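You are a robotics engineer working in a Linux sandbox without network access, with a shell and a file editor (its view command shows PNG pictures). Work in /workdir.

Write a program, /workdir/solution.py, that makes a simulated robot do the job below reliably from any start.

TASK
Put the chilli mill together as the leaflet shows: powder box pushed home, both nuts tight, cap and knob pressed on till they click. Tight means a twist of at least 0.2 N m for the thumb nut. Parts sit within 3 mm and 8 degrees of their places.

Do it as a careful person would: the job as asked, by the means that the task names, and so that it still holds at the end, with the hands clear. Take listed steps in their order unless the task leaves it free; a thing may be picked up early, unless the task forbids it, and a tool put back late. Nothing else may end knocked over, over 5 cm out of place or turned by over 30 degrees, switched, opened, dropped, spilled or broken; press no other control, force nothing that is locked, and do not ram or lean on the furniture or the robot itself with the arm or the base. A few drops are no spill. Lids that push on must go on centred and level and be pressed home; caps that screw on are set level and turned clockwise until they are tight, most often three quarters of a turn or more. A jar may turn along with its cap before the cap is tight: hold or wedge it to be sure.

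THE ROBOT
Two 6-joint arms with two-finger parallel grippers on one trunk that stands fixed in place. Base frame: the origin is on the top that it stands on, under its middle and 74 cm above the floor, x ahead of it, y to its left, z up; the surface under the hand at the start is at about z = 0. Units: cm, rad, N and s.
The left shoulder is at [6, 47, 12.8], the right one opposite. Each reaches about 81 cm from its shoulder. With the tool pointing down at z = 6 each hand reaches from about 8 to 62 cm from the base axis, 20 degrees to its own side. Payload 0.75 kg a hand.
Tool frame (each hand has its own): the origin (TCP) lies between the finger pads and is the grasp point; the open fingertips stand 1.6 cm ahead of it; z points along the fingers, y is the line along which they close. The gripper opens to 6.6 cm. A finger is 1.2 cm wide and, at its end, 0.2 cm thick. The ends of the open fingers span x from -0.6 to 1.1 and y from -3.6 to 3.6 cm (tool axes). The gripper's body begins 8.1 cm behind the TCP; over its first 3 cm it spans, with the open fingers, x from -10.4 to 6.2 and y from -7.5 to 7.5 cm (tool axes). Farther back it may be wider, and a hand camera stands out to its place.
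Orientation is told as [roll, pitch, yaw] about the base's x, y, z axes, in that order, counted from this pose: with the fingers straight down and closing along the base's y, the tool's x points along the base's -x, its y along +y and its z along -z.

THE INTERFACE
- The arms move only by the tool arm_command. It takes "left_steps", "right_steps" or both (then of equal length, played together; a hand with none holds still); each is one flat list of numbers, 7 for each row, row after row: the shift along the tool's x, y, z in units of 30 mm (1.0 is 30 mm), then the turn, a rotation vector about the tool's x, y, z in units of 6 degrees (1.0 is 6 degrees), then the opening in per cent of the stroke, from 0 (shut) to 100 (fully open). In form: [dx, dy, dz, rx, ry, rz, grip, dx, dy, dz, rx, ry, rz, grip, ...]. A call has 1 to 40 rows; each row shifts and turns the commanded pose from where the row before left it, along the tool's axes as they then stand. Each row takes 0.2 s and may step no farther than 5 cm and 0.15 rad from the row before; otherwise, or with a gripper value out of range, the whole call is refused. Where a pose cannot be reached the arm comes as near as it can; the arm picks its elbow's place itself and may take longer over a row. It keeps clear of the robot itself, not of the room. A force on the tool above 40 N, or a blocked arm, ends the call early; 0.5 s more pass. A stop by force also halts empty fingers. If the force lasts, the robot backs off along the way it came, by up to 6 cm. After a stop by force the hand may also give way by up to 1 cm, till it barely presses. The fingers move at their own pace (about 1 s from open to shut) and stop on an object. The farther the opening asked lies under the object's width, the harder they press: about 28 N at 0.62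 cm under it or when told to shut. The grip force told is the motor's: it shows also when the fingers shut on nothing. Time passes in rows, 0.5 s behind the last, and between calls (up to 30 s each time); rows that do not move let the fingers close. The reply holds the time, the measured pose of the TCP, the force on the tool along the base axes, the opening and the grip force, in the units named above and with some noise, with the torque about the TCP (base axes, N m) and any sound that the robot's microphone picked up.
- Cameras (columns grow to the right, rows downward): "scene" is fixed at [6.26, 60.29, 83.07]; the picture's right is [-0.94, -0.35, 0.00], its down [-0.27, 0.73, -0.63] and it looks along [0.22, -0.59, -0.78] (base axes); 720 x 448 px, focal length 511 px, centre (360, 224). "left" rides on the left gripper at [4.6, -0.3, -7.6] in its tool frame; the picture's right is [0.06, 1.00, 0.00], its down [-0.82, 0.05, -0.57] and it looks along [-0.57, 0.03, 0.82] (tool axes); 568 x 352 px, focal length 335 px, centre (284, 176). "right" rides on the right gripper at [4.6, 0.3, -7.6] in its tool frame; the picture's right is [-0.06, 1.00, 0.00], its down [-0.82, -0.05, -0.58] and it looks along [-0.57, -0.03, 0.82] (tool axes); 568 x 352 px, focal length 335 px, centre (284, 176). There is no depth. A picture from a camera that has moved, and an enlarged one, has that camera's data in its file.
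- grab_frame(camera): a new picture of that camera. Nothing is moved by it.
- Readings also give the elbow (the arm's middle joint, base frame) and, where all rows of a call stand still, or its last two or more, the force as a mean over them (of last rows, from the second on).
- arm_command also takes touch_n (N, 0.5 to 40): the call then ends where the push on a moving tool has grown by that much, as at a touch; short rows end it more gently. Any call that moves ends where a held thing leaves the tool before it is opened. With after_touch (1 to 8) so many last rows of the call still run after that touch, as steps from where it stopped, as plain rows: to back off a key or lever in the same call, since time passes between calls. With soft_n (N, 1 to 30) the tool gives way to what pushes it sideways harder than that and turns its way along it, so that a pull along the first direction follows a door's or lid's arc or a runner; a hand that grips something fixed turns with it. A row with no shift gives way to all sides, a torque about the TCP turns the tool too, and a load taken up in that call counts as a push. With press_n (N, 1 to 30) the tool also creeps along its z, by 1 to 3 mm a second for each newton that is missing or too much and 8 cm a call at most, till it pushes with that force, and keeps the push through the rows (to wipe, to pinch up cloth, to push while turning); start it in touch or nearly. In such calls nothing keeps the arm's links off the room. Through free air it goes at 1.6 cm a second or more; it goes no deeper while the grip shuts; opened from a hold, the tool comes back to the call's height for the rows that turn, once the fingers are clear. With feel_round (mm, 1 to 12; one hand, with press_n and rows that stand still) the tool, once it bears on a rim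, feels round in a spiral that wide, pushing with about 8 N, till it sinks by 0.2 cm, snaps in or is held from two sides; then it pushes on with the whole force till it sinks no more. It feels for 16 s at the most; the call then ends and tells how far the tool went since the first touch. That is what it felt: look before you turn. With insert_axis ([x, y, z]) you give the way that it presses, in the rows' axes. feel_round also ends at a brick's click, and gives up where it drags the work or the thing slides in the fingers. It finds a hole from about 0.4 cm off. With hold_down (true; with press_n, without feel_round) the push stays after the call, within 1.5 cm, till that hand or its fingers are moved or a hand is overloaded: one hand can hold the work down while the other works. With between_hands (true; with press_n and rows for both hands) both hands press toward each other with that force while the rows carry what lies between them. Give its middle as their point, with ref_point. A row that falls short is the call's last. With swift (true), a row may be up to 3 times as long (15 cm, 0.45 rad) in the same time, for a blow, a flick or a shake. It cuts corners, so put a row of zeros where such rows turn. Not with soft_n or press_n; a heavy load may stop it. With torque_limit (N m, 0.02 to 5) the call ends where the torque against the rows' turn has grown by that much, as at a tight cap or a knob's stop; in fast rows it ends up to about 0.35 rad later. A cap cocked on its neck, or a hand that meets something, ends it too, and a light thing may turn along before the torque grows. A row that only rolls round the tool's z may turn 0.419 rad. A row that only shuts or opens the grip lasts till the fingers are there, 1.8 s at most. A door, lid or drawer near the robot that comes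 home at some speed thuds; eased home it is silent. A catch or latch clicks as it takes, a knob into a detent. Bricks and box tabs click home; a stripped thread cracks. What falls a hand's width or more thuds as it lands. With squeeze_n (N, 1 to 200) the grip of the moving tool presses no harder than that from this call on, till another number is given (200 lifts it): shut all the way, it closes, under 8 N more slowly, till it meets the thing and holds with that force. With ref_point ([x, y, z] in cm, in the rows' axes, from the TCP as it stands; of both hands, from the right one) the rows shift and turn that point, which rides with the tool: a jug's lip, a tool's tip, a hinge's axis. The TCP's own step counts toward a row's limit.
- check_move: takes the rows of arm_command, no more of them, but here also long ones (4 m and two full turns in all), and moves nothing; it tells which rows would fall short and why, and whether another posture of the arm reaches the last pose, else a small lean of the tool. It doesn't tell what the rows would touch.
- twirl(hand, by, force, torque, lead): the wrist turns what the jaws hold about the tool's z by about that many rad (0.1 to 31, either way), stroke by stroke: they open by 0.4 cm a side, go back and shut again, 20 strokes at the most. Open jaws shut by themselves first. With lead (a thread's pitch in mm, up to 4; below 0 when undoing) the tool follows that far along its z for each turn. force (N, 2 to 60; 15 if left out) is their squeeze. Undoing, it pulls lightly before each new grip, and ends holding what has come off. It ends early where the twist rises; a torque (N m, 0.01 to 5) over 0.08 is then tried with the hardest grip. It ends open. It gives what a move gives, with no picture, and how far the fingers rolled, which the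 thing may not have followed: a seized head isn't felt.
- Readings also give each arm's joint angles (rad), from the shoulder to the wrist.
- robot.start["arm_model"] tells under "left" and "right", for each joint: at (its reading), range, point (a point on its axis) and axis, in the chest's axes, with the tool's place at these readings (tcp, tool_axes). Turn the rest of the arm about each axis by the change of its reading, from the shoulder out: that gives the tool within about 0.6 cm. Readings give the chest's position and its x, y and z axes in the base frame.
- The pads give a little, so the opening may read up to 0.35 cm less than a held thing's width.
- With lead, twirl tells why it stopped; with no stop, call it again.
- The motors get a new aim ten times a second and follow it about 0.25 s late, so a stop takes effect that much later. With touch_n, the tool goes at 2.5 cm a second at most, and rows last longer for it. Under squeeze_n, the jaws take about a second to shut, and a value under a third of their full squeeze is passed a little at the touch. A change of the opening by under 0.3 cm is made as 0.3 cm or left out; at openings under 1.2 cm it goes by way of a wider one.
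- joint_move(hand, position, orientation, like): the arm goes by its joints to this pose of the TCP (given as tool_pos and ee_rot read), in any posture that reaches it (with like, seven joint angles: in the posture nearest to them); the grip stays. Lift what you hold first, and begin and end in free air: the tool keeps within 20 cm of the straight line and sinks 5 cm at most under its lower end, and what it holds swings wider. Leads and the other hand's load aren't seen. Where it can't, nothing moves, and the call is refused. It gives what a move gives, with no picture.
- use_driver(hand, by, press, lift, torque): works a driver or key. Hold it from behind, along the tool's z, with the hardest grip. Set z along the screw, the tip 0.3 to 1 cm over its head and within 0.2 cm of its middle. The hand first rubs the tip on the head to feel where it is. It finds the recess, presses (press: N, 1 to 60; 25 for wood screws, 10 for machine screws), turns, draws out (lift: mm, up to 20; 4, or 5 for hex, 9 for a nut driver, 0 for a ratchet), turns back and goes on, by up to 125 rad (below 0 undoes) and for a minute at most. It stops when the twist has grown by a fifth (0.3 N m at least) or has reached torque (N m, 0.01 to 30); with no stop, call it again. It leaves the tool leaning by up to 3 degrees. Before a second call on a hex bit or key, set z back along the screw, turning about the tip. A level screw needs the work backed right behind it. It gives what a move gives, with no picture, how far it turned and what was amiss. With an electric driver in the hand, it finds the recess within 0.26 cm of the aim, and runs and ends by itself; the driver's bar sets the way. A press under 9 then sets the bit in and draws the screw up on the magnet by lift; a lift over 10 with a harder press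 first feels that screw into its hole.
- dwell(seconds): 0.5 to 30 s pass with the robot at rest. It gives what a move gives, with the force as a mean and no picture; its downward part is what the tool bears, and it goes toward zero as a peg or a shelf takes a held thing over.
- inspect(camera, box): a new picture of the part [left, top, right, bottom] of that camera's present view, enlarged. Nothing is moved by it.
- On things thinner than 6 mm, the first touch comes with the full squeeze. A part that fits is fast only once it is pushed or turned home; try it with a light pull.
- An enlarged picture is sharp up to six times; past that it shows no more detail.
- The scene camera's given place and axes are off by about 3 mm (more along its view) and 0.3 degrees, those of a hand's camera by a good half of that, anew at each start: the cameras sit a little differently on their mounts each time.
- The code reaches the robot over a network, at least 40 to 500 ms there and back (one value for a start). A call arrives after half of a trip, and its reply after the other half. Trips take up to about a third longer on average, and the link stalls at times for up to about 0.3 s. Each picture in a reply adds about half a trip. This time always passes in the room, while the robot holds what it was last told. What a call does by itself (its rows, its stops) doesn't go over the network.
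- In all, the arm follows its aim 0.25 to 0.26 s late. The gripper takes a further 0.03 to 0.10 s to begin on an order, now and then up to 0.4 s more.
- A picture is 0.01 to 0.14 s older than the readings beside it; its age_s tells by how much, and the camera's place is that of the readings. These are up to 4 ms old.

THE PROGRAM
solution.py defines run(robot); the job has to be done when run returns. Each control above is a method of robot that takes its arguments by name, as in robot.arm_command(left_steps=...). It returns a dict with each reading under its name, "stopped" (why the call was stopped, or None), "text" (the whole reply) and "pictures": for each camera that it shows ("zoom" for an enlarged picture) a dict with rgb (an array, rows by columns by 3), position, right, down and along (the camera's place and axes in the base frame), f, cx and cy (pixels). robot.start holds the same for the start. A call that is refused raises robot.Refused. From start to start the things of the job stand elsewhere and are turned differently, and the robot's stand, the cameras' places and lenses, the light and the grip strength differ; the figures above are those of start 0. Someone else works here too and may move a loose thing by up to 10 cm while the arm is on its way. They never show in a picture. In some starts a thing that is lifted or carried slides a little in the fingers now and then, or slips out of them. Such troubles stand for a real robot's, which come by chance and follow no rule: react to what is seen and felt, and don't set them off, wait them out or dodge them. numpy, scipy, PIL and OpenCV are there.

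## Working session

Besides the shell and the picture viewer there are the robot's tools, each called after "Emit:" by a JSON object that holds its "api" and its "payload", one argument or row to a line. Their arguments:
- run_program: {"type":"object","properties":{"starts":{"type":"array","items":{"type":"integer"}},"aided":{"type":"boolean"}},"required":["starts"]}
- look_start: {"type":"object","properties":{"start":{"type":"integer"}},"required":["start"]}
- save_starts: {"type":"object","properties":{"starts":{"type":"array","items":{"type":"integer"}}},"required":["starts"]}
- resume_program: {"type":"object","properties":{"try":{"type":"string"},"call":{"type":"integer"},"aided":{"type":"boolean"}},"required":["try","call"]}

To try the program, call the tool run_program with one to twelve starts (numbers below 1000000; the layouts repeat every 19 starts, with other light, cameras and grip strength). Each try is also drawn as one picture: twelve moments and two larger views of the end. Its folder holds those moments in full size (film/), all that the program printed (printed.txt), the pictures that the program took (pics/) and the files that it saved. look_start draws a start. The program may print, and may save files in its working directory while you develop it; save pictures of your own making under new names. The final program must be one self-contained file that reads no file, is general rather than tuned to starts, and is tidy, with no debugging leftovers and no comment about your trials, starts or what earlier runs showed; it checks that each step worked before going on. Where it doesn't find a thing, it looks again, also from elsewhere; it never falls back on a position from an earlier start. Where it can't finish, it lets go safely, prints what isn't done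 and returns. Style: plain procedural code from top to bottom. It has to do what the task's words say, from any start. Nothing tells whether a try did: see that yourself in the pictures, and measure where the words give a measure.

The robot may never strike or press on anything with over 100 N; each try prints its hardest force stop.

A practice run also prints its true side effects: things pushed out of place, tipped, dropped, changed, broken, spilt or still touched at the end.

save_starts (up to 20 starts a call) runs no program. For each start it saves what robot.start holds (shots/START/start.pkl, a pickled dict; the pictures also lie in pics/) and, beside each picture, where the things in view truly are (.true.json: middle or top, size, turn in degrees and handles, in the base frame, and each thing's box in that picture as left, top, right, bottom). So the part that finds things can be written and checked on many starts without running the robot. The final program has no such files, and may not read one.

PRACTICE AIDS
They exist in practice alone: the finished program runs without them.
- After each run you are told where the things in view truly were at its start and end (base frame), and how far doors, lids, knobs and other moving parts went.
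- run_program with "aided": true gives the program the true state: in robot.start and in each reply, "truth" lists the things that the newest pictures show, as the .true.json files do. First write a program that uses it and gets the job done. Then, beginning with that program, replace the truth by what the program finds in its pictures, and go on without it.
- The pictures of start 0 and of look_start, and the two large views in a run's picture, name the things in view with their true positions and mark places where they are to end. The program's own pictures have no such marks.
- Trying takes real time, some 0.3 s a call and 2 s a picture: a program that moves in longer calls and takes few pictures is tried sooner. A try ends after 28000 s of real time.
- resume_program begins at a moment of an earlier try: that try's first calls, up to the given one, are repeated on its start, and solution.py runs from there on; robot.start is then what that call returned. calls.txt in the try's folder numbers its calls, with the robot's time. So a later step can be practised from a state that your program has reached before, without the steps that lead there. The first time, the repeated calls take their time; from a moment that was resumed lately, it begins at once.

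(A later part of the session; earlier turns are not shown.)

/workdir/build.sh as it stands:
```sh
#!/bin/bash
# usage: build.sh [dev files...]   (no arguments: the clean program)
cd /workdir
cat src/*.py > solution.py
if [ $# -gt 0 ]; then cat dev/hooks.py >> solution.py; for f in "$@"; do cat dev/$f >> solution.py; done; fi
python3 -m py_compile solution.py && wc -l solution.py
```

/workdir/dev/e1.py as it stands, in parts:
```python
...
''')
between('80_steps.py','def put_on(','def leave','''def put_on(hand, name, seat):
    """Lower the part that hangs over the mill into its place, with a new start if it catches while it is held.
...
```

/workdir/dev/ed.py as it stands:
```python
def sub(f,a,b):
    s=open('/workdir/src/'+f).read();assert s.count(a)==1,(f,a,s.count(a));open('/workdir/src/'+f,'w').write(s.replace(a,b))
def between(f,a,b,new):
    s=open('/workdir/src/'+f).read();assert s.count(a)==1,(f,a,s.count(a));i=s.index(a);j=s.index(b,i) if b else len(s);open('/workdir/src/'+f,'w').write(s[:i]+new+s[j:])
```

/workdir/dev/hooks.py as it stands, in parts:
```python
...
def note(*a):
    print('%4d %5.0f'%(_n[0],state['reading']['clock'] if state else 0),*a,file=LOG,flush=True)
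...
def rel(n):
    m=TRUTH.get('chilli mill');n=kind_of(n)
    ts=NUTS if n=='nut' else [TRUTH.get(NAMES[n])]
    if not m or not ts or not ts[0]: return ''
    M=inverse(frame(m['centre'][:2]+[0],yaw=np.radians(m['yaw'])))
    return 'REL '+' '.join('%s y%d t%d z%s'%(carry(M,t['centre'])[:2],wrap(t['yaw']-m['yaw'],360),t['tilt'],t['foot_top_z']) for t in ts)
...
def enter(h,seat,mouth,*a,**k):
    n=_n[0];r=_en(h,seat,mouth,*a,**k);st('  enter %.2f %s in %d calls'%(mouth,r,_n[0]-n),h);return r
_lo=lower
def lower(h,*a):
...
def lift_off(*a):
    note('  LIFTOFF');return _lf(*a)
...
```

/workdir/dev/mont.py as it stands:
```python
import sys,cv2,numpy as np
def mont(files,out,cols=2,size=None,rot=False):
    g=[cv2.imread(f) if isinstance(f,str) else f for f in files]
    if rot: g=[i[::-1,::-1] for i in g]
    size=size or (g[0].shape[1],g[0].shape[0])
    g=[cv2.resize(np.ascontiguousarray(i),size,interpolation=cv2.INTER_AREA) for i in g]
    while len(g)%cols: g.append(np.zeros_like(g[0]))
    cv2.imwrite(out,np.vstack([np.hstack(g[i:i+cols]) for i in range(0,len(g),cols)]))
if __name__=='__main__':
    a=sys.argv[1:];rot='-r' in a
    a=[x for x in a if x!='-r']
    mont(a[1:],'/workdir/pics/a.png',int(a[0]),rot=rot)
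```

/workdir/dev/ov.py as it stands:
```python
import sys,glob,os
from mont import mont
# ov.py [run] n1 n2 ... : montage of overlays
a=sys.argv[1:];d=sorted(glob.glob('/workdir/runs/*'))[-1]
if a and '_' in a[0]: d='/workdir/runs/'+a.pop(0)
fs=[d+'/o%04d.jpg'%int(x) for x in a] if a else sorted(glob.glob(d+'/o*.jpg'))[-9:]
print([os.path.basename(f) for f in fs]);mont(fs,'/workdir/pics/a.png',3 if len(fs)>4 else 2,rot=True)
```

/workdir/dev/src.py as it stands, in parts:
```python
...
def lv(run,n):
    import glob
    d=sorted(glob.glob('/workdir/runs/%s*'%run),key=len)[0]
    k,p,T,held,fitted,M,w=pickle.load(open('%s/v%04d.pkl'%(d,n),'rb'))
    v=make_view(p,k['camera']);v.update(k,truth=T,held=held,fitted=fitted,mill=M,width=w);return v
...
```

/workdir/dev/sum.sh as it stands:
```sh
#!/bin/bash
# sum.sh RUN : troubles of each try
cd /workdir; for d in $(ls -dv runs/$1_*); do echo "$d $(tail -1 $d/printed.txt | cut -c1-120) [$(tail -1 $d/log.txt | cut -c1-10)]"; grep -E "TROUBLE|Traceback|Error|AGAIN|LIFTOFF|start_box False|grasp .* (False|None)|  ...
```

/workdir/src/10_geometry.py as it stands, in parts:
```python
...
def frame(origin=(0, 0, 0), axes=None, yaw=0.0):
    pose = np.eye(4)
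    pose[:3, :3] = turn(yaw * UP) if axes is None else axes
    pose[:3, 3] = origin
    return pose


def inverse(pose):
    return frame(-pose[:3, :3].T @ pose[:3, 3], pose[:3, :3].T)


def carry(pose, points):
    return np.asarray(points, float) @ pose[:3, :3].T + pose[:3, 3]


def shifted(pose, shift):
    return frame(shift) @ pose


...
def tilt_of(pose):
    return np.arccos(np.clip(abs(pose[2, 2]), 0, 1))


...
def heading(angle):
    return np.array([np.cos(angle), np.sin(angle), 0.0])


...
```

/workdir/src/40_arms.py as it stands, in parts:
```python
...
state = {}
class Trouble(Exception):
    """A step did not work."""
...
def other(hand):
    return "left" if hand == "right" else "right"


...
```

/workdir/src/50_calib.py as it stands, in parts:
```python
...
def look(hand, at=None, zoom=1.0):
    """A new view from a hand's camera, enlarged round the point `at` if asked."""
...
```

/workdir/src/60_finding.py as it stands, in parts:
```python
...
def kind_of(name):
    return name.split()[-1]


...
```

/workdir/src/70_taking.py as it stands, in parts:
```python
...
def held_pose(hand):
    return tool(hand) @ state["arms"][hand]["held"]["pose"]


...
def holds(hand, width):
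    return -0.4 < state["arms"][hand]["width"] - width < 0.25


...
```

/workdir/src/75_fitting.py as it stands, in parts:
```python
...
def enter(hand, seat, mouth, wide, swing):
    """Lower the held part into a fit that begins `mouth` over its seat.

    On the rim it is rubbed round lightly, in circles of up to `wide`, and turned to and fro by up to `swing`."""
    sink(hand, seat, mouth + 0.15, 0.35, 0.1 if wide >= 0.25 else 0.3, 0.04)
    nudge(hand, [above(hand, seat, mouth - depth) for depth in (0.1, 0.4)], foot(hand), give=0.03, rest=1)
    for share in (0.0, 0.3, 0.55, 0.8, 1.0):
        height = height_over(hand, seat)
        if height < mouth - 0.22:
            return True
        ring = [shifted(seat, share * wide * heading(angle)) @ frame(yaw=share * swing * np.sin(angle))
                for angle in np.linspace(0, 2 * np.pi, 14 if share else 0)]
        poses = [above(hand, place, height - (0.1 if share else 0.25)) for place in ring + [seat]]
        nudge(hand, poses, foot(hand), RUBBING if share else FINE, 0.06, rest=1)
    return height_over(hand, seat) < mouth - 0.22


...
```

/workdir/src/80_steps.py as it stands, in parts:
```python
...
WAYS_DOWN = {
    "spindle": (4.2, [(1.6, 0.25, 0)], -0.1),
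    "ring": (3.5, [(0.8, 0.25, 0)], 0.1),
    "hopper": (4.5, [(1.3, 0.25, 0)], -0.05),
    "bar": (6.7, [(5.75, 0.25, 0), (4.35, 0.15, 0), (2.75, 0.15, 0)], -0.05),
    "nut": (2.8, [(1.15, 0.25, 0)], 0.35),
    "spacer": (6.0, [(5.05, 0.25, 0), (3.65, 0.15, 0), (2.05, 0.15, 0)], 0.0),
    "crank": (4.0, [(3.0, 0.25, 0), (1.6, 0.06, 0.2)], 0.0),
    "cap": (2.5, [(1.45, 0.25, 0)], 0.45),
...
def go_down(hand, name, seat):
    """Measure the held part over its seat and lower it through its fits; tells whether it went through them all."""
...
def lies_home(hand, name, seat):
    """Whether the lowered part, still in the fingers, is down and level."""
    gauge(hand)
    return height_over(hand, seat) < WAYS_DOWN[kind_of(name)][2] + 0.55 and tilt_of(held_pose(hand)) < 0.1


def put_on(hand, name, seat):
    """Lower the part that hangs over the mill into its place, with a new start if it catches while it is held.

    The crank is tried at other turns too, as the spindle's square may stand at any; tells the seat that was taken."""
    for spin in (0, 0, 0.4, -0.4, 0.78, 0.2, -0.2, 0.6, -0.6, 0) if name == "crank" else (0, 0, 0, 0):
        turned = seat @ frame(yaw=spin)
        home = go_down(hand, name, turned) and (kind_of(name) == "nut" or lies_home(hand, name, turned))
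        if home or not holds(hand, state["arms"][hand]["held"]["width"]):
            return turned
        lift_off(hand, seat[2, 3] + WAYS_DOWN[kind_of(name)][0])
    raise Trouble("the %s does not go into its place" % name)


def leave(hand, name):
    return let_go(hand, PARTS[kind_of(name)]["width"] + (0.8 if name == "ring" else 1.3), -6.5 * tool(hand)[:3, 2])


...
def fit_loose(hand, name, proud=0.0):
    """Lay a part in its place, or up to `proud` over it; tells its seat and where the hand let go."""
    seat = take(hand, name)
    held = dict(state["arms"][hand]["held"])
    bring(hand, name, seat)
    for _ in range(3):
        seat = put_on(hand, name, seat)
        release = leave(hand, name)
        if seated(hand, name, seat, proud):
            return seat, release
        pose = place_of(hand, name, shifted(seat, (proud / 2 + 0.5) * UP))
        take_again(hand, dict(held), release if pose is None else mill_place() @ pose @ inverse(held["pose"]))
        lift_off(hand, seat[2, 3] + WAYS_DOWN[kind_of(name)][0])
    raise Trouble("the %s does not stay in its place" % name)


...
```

```bash
cd /workdir/dev; python3 ov.py 058_start38 650 775 799 807 828 848 871 879 896; cat > c5.py <<'E'
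from src import *
import os
for n in (641,650,657,666,767,775,784,799,808,828,838,848,856,871,880,894,896):
    v=lv('058_start38',n);T=v['truth'];m=T['chilli mill'];M=inverse(frame(m['centre'][:2]+[0],yaw=np.radians(m['yaw'])));c=T['black crank']
    print(n,m['centre'],carry(M,c['centre'])[:2],c['tilt'],c['foot_top_z'],'spindle',T['burr spindle']['foot_top_z'],'held',v['held']['pose'][:3,3],np.degrees(tilt_of(v['held']['pose'])).round(1))
E
python3 c5.py
```

```text
['o0650.jpg', 'o0775.jpg', 'o0799.jpg', 'o0807.jpg', 'o0828.jpg', 'o0848.jpg', 'o0871.jpg', 'o0879.jpg', 'o0896.jpg']
641 [18.9, -1.3, 7.9] [-3.42  0.1 ] 1 [19.9, 22.7] spindle [6.1, 19.5] held [0.16 0.03 1.79] 1.1Traceback (most recent call last):
  File "/workdir/dev/c5.py", line 5, in <module>
    print(n,m['centre'],carry(M,c['centre'])[:2],c['tilt'],c['foot_top_z'],'spindle',T['burr spindle']['foot_top_z'],'held',v['held']['pose'][:3,3],np.degrees(tilt_of(v['held']['pose'])).round(1))
                                                                                                                            ~~~~~~~~~^^^^^^^^
TypeError: 'NoneType' object is not subscriptable
```

View /workdir/pics/a.png

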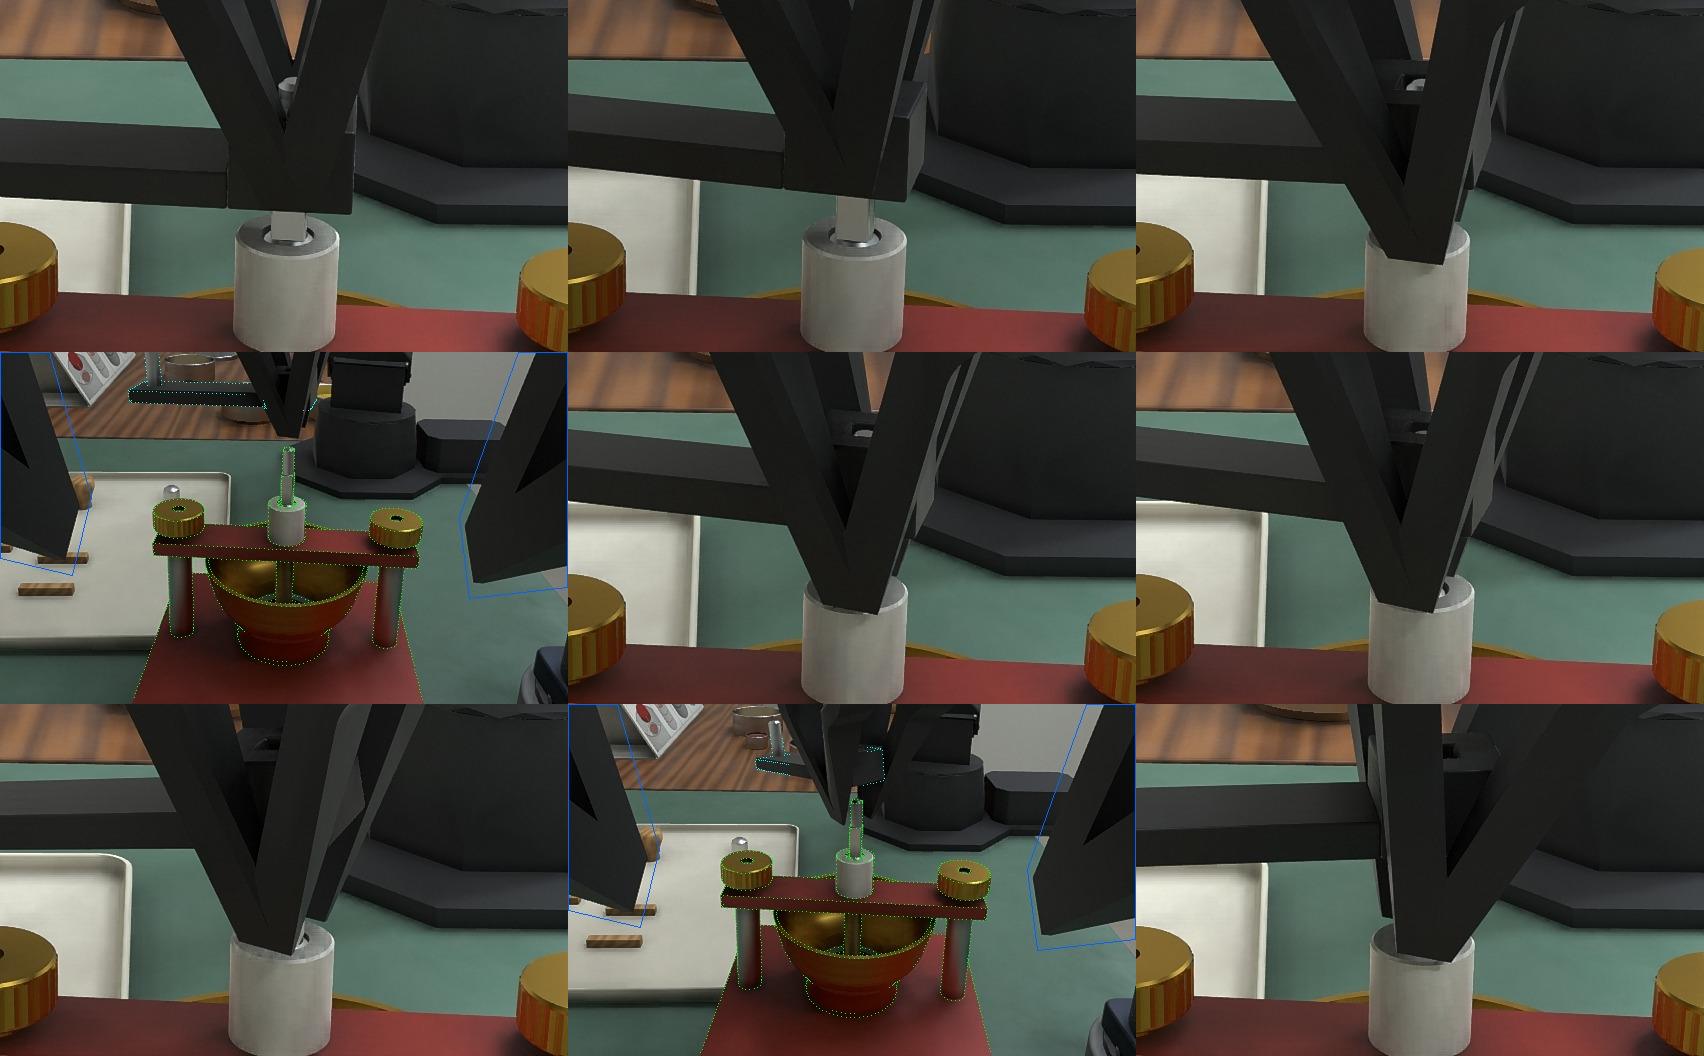

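```bash
cd /workdir/dev; cat > /tmp/e2.py <<'E'
import sys;sys.path.insert(0,'/workdir/dev')
from ed import *
sub('75_fitting.py','''        ring = [shifted(seat, share * wide * heading(angle)) @ frame(yaw=share * swing * np.sin(angle))
                for angle in np.linspace(0, 2 * np.pi, 14 if share else 0)]
''','''        ring = [shifted(seat, share * wide * heading(rounds * angle)) @ frame(yaw=share * swing * np.sin(angle))
                for angle in np.linspace(0, 2 * np.pi, 12 * rounds + 2 if share else 0)]
''')
sub('75_fitting.py','''    for share in (0.0, 0.3, 0.55, 0.8, 1.0):
''','''    rounds = 3 if swing else 1
    for share in (0.0, 0.3, 0.55, 0.8, 1.0):
''')
sub('80_steps.py','(1.6, 0.06, 0.2)]','(1.6, 0.15, 0.8)]')
between('80_steps.py','def put_on(','def leave(','''def put_on(hand, name, seat):
    """Lower the part that hangs over the mill into its place, with a new start if it catches while it is held.

    The later starts are aimed a little aside, as the part may be measured wrongly in the same way each time."""
    for aside in ((0, 0), (0, 0), (0, 0.12), (0, -0.12), (0.12, 0), (-0.12, 0)):
        aim = shifted(seat, (*aside, 0))
        home = go_down(hand, name, aim) and (kind_of(name) == "nut" or lies_home(hand, name, aim))
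        if home or not holds(hand, state["arms"][hand]["held"]["width"]):
            return
        lift_off(hand, seat[2, 3] + WAYS_DOWN[kind_of(name)][0])
    raise Trouble("the %s does not go into its place" % name)


''')
sub('80_steps.py','        seat = put_on(hand, name, seat)\n','        put_on(hand, name, seat)\n')
s=open('hooks.py').read()
s=s.replace('''h);return r
_lo=lower''','''h)
    if not r:
        look(other(h),held_pose(h)[:3,3],4.0);note('   STUCK',rel(state['arms'][h]['held']['name']),rel('spindle'))
    return r
_lo=lower''')
open('hooks.py','w').write(s)
E
python3 /tmp/e2.py; grep -n -A5 "^def enter" hooks.py; cd ..; ./build.sh none.py; cat dev/none.py; free -m; df -h /workdir | tail -1; du -sh runs
```

```text
111:def enter(h,seat,mouth,*a,**k):
112-    n=_n[0];r=_en(h,seat,mouth,*a,**k);st('  enter %.2f %s in %d calls'%(mouth,r,_n[0]-n),h)
113-    if not r:
114-        look(other(h),held_pose(h)[:3,3],4.0);note('   STUCK',rel(state['arms'][h]['held']['name']),rel('spindle'))
115-    return r
116-_lo=lower
2341 solution.py

               total        used        free      shared  buff/cache   available
Mem:            3984         350        3490          13         383        3634
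Swap:              0           0           0
/dev/vda        252G  6.7G   75G   9% /
5.1G	runs
```

Emit:
{"api": "run_program", "payload": {
  "starts": [103,108,111,113,100],
  "aided": true
}}

```text
start 103: the program ran to its end; ended at 1031 s after 818 calls; force stops 1, the hardest at 40 N; side effects: none; picture: runs/059_start103/film.png
truly, at the start (base frame, cm): chilli mill middle [30.7, 3.5, 7.9], turned -98.0 degrees; powder box middle [26.1, 24.3, 2.4], turned -90.0 degrees; burr spindle middle [40.2, 21.8, 7.5], turned -90.0 degrees; ring burr middle [25.3, 36.3, 1.5], turned -90.0 degrees; brass hopper middle [37.8, 34.8, 2.8], turned -90.0 degrees; red bridge bar middle [40.5, -20.5, 1.6], turned -90.0 degrees; black crank middle [34.3, -41.8, 2.6], turned -121.0 degrees; thumb nut middle [24.5, -15.5, 1.1], turned -90.0 degrees; thumb nut middle [24.5, -22.0, 1.1], turned -90.0 degrees; wooden crank knob middle [34.1, -33.5, 2.2], turned -90.0 degrees; crank tray middle [32.0, -25.5, 0.7], turned -90.0 degrees; leaflet middle [57.7, 2.6, 13.3], turned -90.0 degrees; burr tray middle [32.3, 31.8, 1.2], turned -90.0 degrees
truly, at the end (base frame, cm): chilli mill middle [18.8, -1.2, 7.9], turned 170.0 degrees; powder box middle [19.1, 0.9, 3.5], turned 170.0 degrees; burr spindle middle [18.8, -1.2, 12.8], turned -11.0 degrees; ring burr middle [18.8, -1.3, 8.8], turned 102.0 degrees; brass hopper middle [18.7, -1.3, 10.9], turned 130.0 degrees; red bridge bar middle [18.8, -1.2, 14.1], turned 170.0 degrees; white spacer middle [18.8, -1.2, 15.5], turned -147.0 degrees; black crank middle [18.2, -4.6, 17.7], turned -101.0 degrees; thumb nut middle [13.3, -0.2, 15.2], turned 91.0 degrees; thumb nut middle [24.3, -2.2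, 15.2], turned -151.0 degrees; domed cap middle [18.8, -1.2, 19.2], turned -146.0 degrees; wooden crank knob middle [17.5, -8.2, 18.7], turned -121.0 degrees; burr tray middle [32.3, 31.8, 1.2], turned -90.0 degrees; crank tray middle [32.0, -25.5, 0.7], turned -90.0 degrees; top lunch tin middle [15.5, -68.5, 2.3], turned -90.0 degrees
The mill is put together.

start 108: the program ran to its end; ended at 1081 s after 817 calls; force stops 0; side effects: none; picture: runs/059_start108/film.png
truly, at the start (base frame, cm): chilli mill middle [37.4, 8.2, 7.9], turned 79.0 degrees; powder box middle [25.0, 27.8, 2.4], turned -93.0 degrees; burr spindle middle [39.0, 24.6, 7.5], turned -93.0 degrees; ring burr middle [24.8, 39.8, 1.5], turned -93.0 degrees; brass hopper middle [37.2, 37.7, 2.8], turned -93.0 degrees; red bridge bar middle [39.7, -14.6, 1.6], turned -87.0 degrees; white spacer middle [24.1, -23.4, 1.4], turned -87.0 degrees; black crank middle [31.2, -18.4, 2.4], turned 72.0 degrees; thumb nut middle [23.8, -16.9, 1.1], turned -87.0 degrees; domed cap middle [24.4, -29.4, 1.4], turned -87.0 degrees; wooden crank knob middle [33.8, -27.9, 2.2], turned -87.0 degrees; burr tray middle [31.5, 35.0, 1.2], turned -93.0 degrees; crank tray middle [31.4, -20.1, 0.7], turned -87.0 degrees; leaflet middle [57.8, 7.6, 13.3], turned -90.0 degrees
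truly, at the end (base frame, cm): chilli mill middle [17.1, 2.8, 7.9], turned -176.0 degrees; burr spindle middle [17.1, 2.8, 12.8], turned -176.0 degrees; ring burr middle [17.1, 2.8, 8.8], turned 111.0 degrees; brass hopper middle [17.0, 2.8, 10.9], turned 140.0 degrees; red bridge bar middle [17.1, 2.8, 14.1], turned -176.0 degrees; white spacer middle [17.1, 2.8, 15.5], turned -128.0 degrees; black crank middle [17.4, -0.7, 17.7], turned -86.0 degrees; thumb nut middle [11.5, 2.4, 15.2], turned -48.0 degrees; thumb nut middle [22.6, 3.2, 15.2], turned -178.0 degrees; domed cap middle [17.1, 2.7, 19.2], turned -126.0 degrees; wooden crank knob middle [17.7, -4.3, 18.6], turned -96.0 degrees; burr tray middle [31.5, 35.0, 1.2], turned -93.0 degrees; crank tray middle [31.4, -20.1, 0.7], turned -87.0 degrees; top lunch tin middle [15.5, -63.5, 2.3], turned -90.0 degrees; rice tin middle [1.5, -63.5, 2.3], turned -90.0 degrees
The mill is put together.

start 111: the program ran to its end; ended at 952 s after 782 calls; force stops 0; side effects: none; picture: runs/059_start111/film.png
truly, at the start (base frame, cm): chilli mill middle [34.6, -2.8, 7.9], turned 13.0 degrees; powder box middle [29.6, 20.6, 2.4], turned -88.0 degrees; burr spindle middle [43.8, 18.6, 7.5], turned -88.0 degrees; ring burr middle [28.2, 32.5, 1.5], turned -88.0 degrees; brass hopper middle [40.8, 31.5, 2.8], turned -88.0 degrees; red bridge bar middle [44.6, -24.4, 1.6], turned -89.0 degrees; white spacer middle [28.8, -32.7, 1.4], turned -89.0 degrees; black crank middle [36.0, -26.8, 2.6], turned -52.0 degrees; thumb nut middle [28.5, -19.7, 1.1], turned -89.0 degrees; thumb nut middle [28.7, -26.2, 1.1], turned -89.0 degrees; domed cap middle [28.9, -38.7, 1.4], turned -89.0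 degrees; wooden crank knob middle [38.4, -37.5, 2.2], turned -89.0 degrees; crank tray middle [36.2, -29.6, 0.7], turned -89.0 degrees; burr tray middle [35.4, 28.3, 1.2], turned -88.0 degrees; leaflet middle [63.0, -3.2, 13.3], turned -89.0 degrees
truly, at the end (base frame, cm): chilli mill middle [18.9, -1.7, 7.9], turned 172.0 degrees; powder box middle [19.2, 0.4, 3.5], turned 172.0 degrees; burr spindle middle [18.9, -1.7, 12.8], turned -7.0 degrees; ring burr middle [18.9, -1.6, 8.8], turned 103.0 degrees; brass hopper middle [18.8, -1.6, 10.9], turned 137.0 degrees; red bridge bar middle [19.0, -1.7, 14.1], turned 172.0 degrees; white spacer middle [19.0, -1.7, 15.5], turned -119.0 degrees; black crank middle [18.5, -5.2, 17.7], turned -97.0 degrees; thumb nut middle [13.4, -0.9, 15.2], turned -165.0 degrees; thumb nut middle [24.5, -2.5, 15.2], turned -149.0 degrees; domed cap middle [19.0, -1.7, 19.2], turned -119.0 degrees; wooden crank knob middle [18.1, -8.8, 18.7], turned -112.0 degrees; crank tray middle [36.2, -29.6, 0.7], turned -89.0 degrees; burr tray middle [35.4, 28.3, 1.2], turned -88.0 degrees
The mill is put together.

start 113: the program ran to its end; ended at 170 s after 115 calls; force stops 0; side effects: none; picture: runs/059_start113/film.png
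truly, at the start (base frame, cm): chilli mill middle [25.5, 2.0, 7.9], turned 158.0 degrees; powder box middle [25.9, 23.3, 2.4], turned -88.0 degrees; burr spindle middle [40.0, 21.2, 7.5], turned -88.0 degrees; ring burr middle [24.6, 35.3, 1.5], turned -88.0 degrees; brass hopper middle [37.2, 34.1, 2.8], turned -88.0 degrees; red bridge bar middle [39.9, -22.4, 1.6], turned -89.0 degrees; white spacer middle [24.1, -30.8, 1.4], turned -89.0 degrees; black crank middle [40.0, -43.2, 2.8], turned -136.0 degrees; thumb nut middle [23.8, -17.8, 1.1], turned -89.0 degrees; thumb nut middle [24.0, -24.3, 1.1], turned -89.0 degrees; domed cap middle [24.3, -36.8, 1.4], turned -89.0 degrees; wooden crank knob middle [33.7, -35.6, 2.2], turned -89.0 degrees; crank tray middle [31.6, -27.6, 0.7], turned -89.0 degrees; leaflet middle [58.5, 0.1, 13.3], turned -89.0 degrees; burr tray middle [31.8, 31.0, 1.2], turned -88.0 degrees
truly, at the end (base frame, cm): chilli mill middle [19.5, -3.1, 7.9], turned 172.0 degrees; powder box middle [19.8, -1.1, 3.5], turned 172.0 degrees; burr spindle middle [40.0, 21.2, 7.5], turned -88.0 degrees; ring burr middle [24.6, 35.3, 1.5], turned -88.0 degrees; brass hopper middle [37.2, 34.1, 2.8], turned -88.0 degrees; red bridge bar middle [39.9, -22.4, 1.6], turned -89.0 degrees; white spacer middle [24.1, -30.8, 1.4], turned -89.0 degrees; black crank middle [40.0, -43.2, 2.8], turned -136.0 degrees; thumb nut middle [23.8, -17.8, 1.1], turned -89.0 degrees; thumb nut middle [24.0, -24.3, 1.1], turned -89.0 degrees; domed cap middle [24.3, -36.8, 1.4], turned -89.0 degrees; wooden crank knob middle [33.7, -35.6, 2.2], turned -89.0 degrees; burr tray middle [31.8, 31.0, 1.2], turned -88.0 degrees; crank tray middle [31.6, -27.6, 0.7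], turned -89.0 degrees; top lunch tin middle [15.5, -68.5, 2.3], turned -90.0 degrees
Stopped: the box is not home. Not done: box, spindle, ring, hopper, bar, first nut, second nut, spacer, crank, cap, knob.

start 100: the program ran to its end; ended at 240 s after 131 calls; force stops 0; side effects: none; picture: runs/059_start100/film.png
truly, at the start (base frame, cm): chilli mill middle [28.2, 2.1, 7.9], turned 156.0 degrees; powder box middle [24.5, 23.3, 2.4], turned -92.0 degrees; burr spindle middle [38.5, 20.3, 7.5], turned -92.0 degrees; ring burr middle [24.1, 35.4, 1.5], turned -92.0 degrees; brass hopper middle [36.5, 33.4, 2.8], turned -92.0 degrees; red bridge bar middle [40.0, -21.0, 1.6], turned -90.0 degrees; white spacer middle [24.0, -29.0, 1.4], turned -90.0 degrees; black crank middle [40.8, -36.9, 2.3], turned -86.0 degrees; thumb nut middle [24.0, -16.0, 1.1], turned -90.0 degrees; thumb nut middle [24.0, -22.5, 1.1], turned -90.0 degrees; domed cap middle [24.0, -35.0, 1.4], turned -90.0 degrees; wooden crank knob middle [33.5, -34.0, 2.2], turned -90.0 degrees; crank tray middle [31.5, -26.0, 0.7], turned -90.0 degrees; burr tray middle [30.9, 30.6, 1.2], turned -92.0 degrees; leaflet middle [57.9, -1.3, 13.3], turned -89.0 degrees
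truly, at the end (base frame, cm): chilli mill middle [19.0, -1.9, 7.9], turned 173.0 degrees; powder box middle [19.2, 0.2, 3.5], turned 173.0 degrees; burr spindle middle [38.5, 20.3, 7.5], turned -92.0 degrees; ring burr middle [24.1, 35.4, 1.5], turned -92.0 degrees; brass hopper middle [36.5, 33.4, 2.8], turned -92.0 degrees; red bridge bar middle [40.0, -21.0, 1.6], turned -90.0 degrees; white spacer middle [24.0, -29.0, 1.4], turned -90.0 degrees; black crank middle [40.8, -36.9, 2.3], turned -86.0 degrees; thumb nut middle [24.0, -16.0, 1.1], turned -90.0 degrees; thumb nut middle [24.0, -22.5, 1.1], turned -90.0 degrees; domed cap middle [24.0, -35.0, 1.4], turned -90.0 degrees; wooden crank knob middle [33.5, -34.0, 2.2], turned -90.0 degrees; burr tray middle [30.9, 30.6, 1.2], turned -92.0 degrees; crank tray middle [31.5, -26.0, 0.7], turned -90.0 degrees; top lunch tin middle [15.5, -68.5, 2.3], turned -90.0 degrees
Stopped: the box is not home. Not done: box, spindle, ring, hopper, bar, first nut, second nut, spacer, crank, cap, knob.
```

```bash
cd /workdir; dev/sum.sh 059 160; for s in 113 100; do echo; grep -E "meas|gauge|start_box|TROUBLE" runs/059_start$s/log.txt | cut -c1-220; done; grep -h "meas box" runs/05[3-9]*/log.txt | cut -c1-170 | awk '{print $11,$12,$13,$14,$15,$16,$17,$18,$19,$20,$21,$22,$23,$24,$25,$26}'
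```

```text
runs/059_start100 Stopped: the box is not home. Not done: box, spindle, ring, hopper, bar, first nut, second nut, spacer, crank, cap, knob [ 129   230]
 129   230 TROUBLE <run_path>.Trouble: the box is not home
runs/059_start103 The mill is put together. [ 816  1021]
 749   934    ! {} ['heard: snap', 'stopped in row 2 (right hand): force passed its limit at 40 N (the readings are from after the stop); cp is no'] 'stopped in
 811  1019   squeeze True REL [0. 0.] y44 t0 z[18.2, 20.2] REL [0.06 7.12] y69 t3 z[16.8, 20.5]
runs/059_start108 The mill is put together. [ 815  1071]
 198   266   LIFTOFF
 424   571    ! {'squeeze_n': 14, 'torque_limit': 0.12} ['stopped in row 7 (right hand): the held thing left the tool
 810  1068   squeeze True REL [0.01 0.1 ] y50 t1 z[18.2, 20.2] REL [-0.1   7.12] y80 t4 z[16.8, 20.5]
runs/059_start111 The mill is put together. [ 780   943]
 775   940   squeeze True REL [-0.1  -0.01] y69 t0 z[18.2, 20.2] REL [-0.2   7.14] y76 t3 z[16.8, 20.5]
runs/059_start113 Stopped: the box is not home. Not done: box, spindle, ring, hopper, bar, first nut, second nut, spacer, crank, cap, knob [ 113   161]
 113   161 TROUBLE <run_path>.Trouble: the box is not home

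  65    99   gauge box (0.44 -14.32 2.60 y9.1 t2.1) -> 0.75/110 (0.66 -14.35 2.87 y8.8 t2.4) 0.75/109 (0.65 -14.25 2.94 y8.6 t2.4) REL [  0.66 -14.43] y8 t2 z[2.5, 7.1] r0.78/219
  75   112   gauge box (0.23 -8.97 1.55 y-0.3 t1.9) -> 0.71/39 (0.17 -9.00 1.54 y-0.4 t1.9) 0.76/41 (0.12 -9.01 1.55 y-1.0 t2.1) REL [ 0.09 -8.96] y0 t1 z[1.5, 5.7] r0.75/212
  75   112   start_box True
  91   134   meas box (0.00 -1.90 1.60 y0.0 t0.0) -> 0.30/28 (-0.01 -1.89 1.60 y0.1 t0.0) REL [-0.05 -2.02] y0 t0 z[1.5, 5.5] r0.76/215 l0.55/180
 102   148   meas box (0.00 -1.90 1.60 y0.0 t0.0) -> 0.32/29 (-0.00 -1.89 1.60 y0.1 t0.0) REL [-0.   -2.12] y0 t0 z[1.5, 5.5] r0.76/208 l0.55/179
 113   161   meas box (0.00 -1.90 1.60 y0.0 t0.0) -> 0.32/30 (-0.01 -1.89 1.60 y0.1 t0.0) REL [-0.02 -2.02] y0 t0 z[1.5, 5.5] r0.76/193 l0.54/177
 113   161 TROUBLE <run_path>.Trouble: the box is not home

  82   155   gauge box (0.50 -14.37 2.75 y9.1 t1.7) -> 0.65/96 (0.58 -14.40 2.86 y9.0 t1.9) 0.65/96 (0.58 -14.37 2.89 y8.9 t1.9) REL [  0.55 -14.34] y9 t2 z[2.6, 7.0] r0.79/222
  92   172   gauge box (0.23 -8.82 1.58 y-1.0 t1.9) -> 0.73/37 (0.19 -8.85 1.56 y-0.9 t2.0) 0.78/42 (0.12 -8.87 1.58 y-1.2 t2.3) REL [ 0.07 -8.76] y0 t1 z[1.5, 5.8] r0.80/225
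  92   172   start_box True
 107   197   meas box (0.00 -1.90 1.60 y0.0 t0.0) -> 0.30/28 (-0.00 -1.87 1.60 y0.0 t0.0) REL [ 0.06 -2.11] y0 t0 z[1.5, 5.5] r0.80/226 l0.51/167
 118   214   meas box (0.00 -1.90 1.60 y0.0 t0.0) -> 0.31/28 (-0.01 -1.89 1.60 y-0.0 t0.0) REL [-0.04 -2.12] y0 t0 z[1.5, 5.5] r0.80/213 l0.53/173
 129   230   meas box (0.00 -1.90 1.60 y0.0 t0.0) -> 0.30/28 (-0.01 -1.87 1.60 y-0.0 t0.0) REL [ 0.06 -2.11] y0 t0 z[1.5, 5.5] r0.79/207 l0.52/173
 129   230 TROUBLE <run_path>.Trouble: the box is not home
0.43/39 (0.03 -1.91 1.60 y0.2 t0.1) REL [ 0.08 -2.1 ] y0 t0 z[1.5, 5.5] r0.75/213
0.38/35 (-0.02 -1.87 1.60 y0.0 t0.0) REL [ 0.02 -2.02] y0 t0 z[1.5, 5.5] r0.80/219 l0.60/198
0.43/40 (-0.02 -1.91 1.60 y-0.1 t0.1) REL [ 0.02 -2.16] y0 t0 z[1.5, 5.5] r0.75/210 l0.68/219
0.42/39 (0.00 -1.90 1.60 y0.1 t0.1) REL [ 0.07 -2.12] y0 t0 z[1.5, 5.5] r0.76/215 l0.65/209
0.48/45 (-0.00 -1.91 1.60 y-0.1 t0.1) REL [-0.02 -2.11] y0 t0 z[1.5, 5.5] r0.76/199 l0.66/210 
0.44/40 (0.01 -1.89 1.60 y0.1 t0.0) REL [ 0.14 -2.12] y0 t0 z[1.5, 5.5] r0.81/224 l0.63/204
0.30/28 (-0.00 -1.87 1.60 y0.0 t0.0) REL [ 0.06 -2.11] y0 t0 z[1.5, 5.5] r0.80/226 l0.51/167
0.31/28 (-0.01 -1.89 1.60 y-0.0 t0.0) REL [-0.04 -2.12] y0 t0 z[1.5, 5.5] r0.80/213 l0.53/173 
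0.30/28 (-0.01 -1.87 1.60 y-0.0 t0.0) REL [ 0.06 -2.11] y0 t0 z[1.5, 5.5] r0.79/207 l0.52/173
0.52/48 (0.01 -1.92 1.60 y0.1 t0.1) REL [ 0.11 -2.12] y0 t0 z[1.5, 5.5] r0.76/214 l0.70/228
0.35/34 (0.00 -1.84 1.60 y-0.0 t0.0) REL [ 0.06 -2.1 ] y0 t0 z[1.5, 5.5] r0.79/222
0.41/39 (-0.01 -1.91 1.60 y0.0 t0.0) REL [ 0.08 -2.1 ] y0 t0 z[1.5, 5.5] r0.77/211
0.30/28 (-0.01 -1.89 1.60 y0.1 t0.0) REL [-0.05 -2.02] y0 t0 z[1.5, 5.5] r0.76/215 l0.55/180 
0.32/29 (-0.00 -1.89 1.60 y0.1 t0.0) REL [-0. -2.12] y0 t0 z[1.5, 5.5] r0.76/208 l0.55/179 
0.32/30 (-0.01 -1.89 1.60 y0.1 t0.0) REL [-0.02 -2.02] y0 t0 z[1.5, 5.5] r0.76/193 l0.54/177 
```

```bash
cd /workdir/dev; cat > c6.py <<'E'
from src import *
ims=[]
for r,n in (('059_start113',91),('059_start100',107),('059_start103',None),('059_start111',None)):
    if n is None: n=[int(l.split()[0]) for l in open('/workdir/runs/%s/log.txt'%r) if 'meas box' in l][0]
    ims+=[cv2.imread('/workdir/runs/%s/o%04d.jpg'%(r,k)) for k in (n-1,n)]
mont(ims,'/workdir/pics/a.png',2,size=(852,528),rot=True)
E
python3 c6.py
```

```text
(no output)
```

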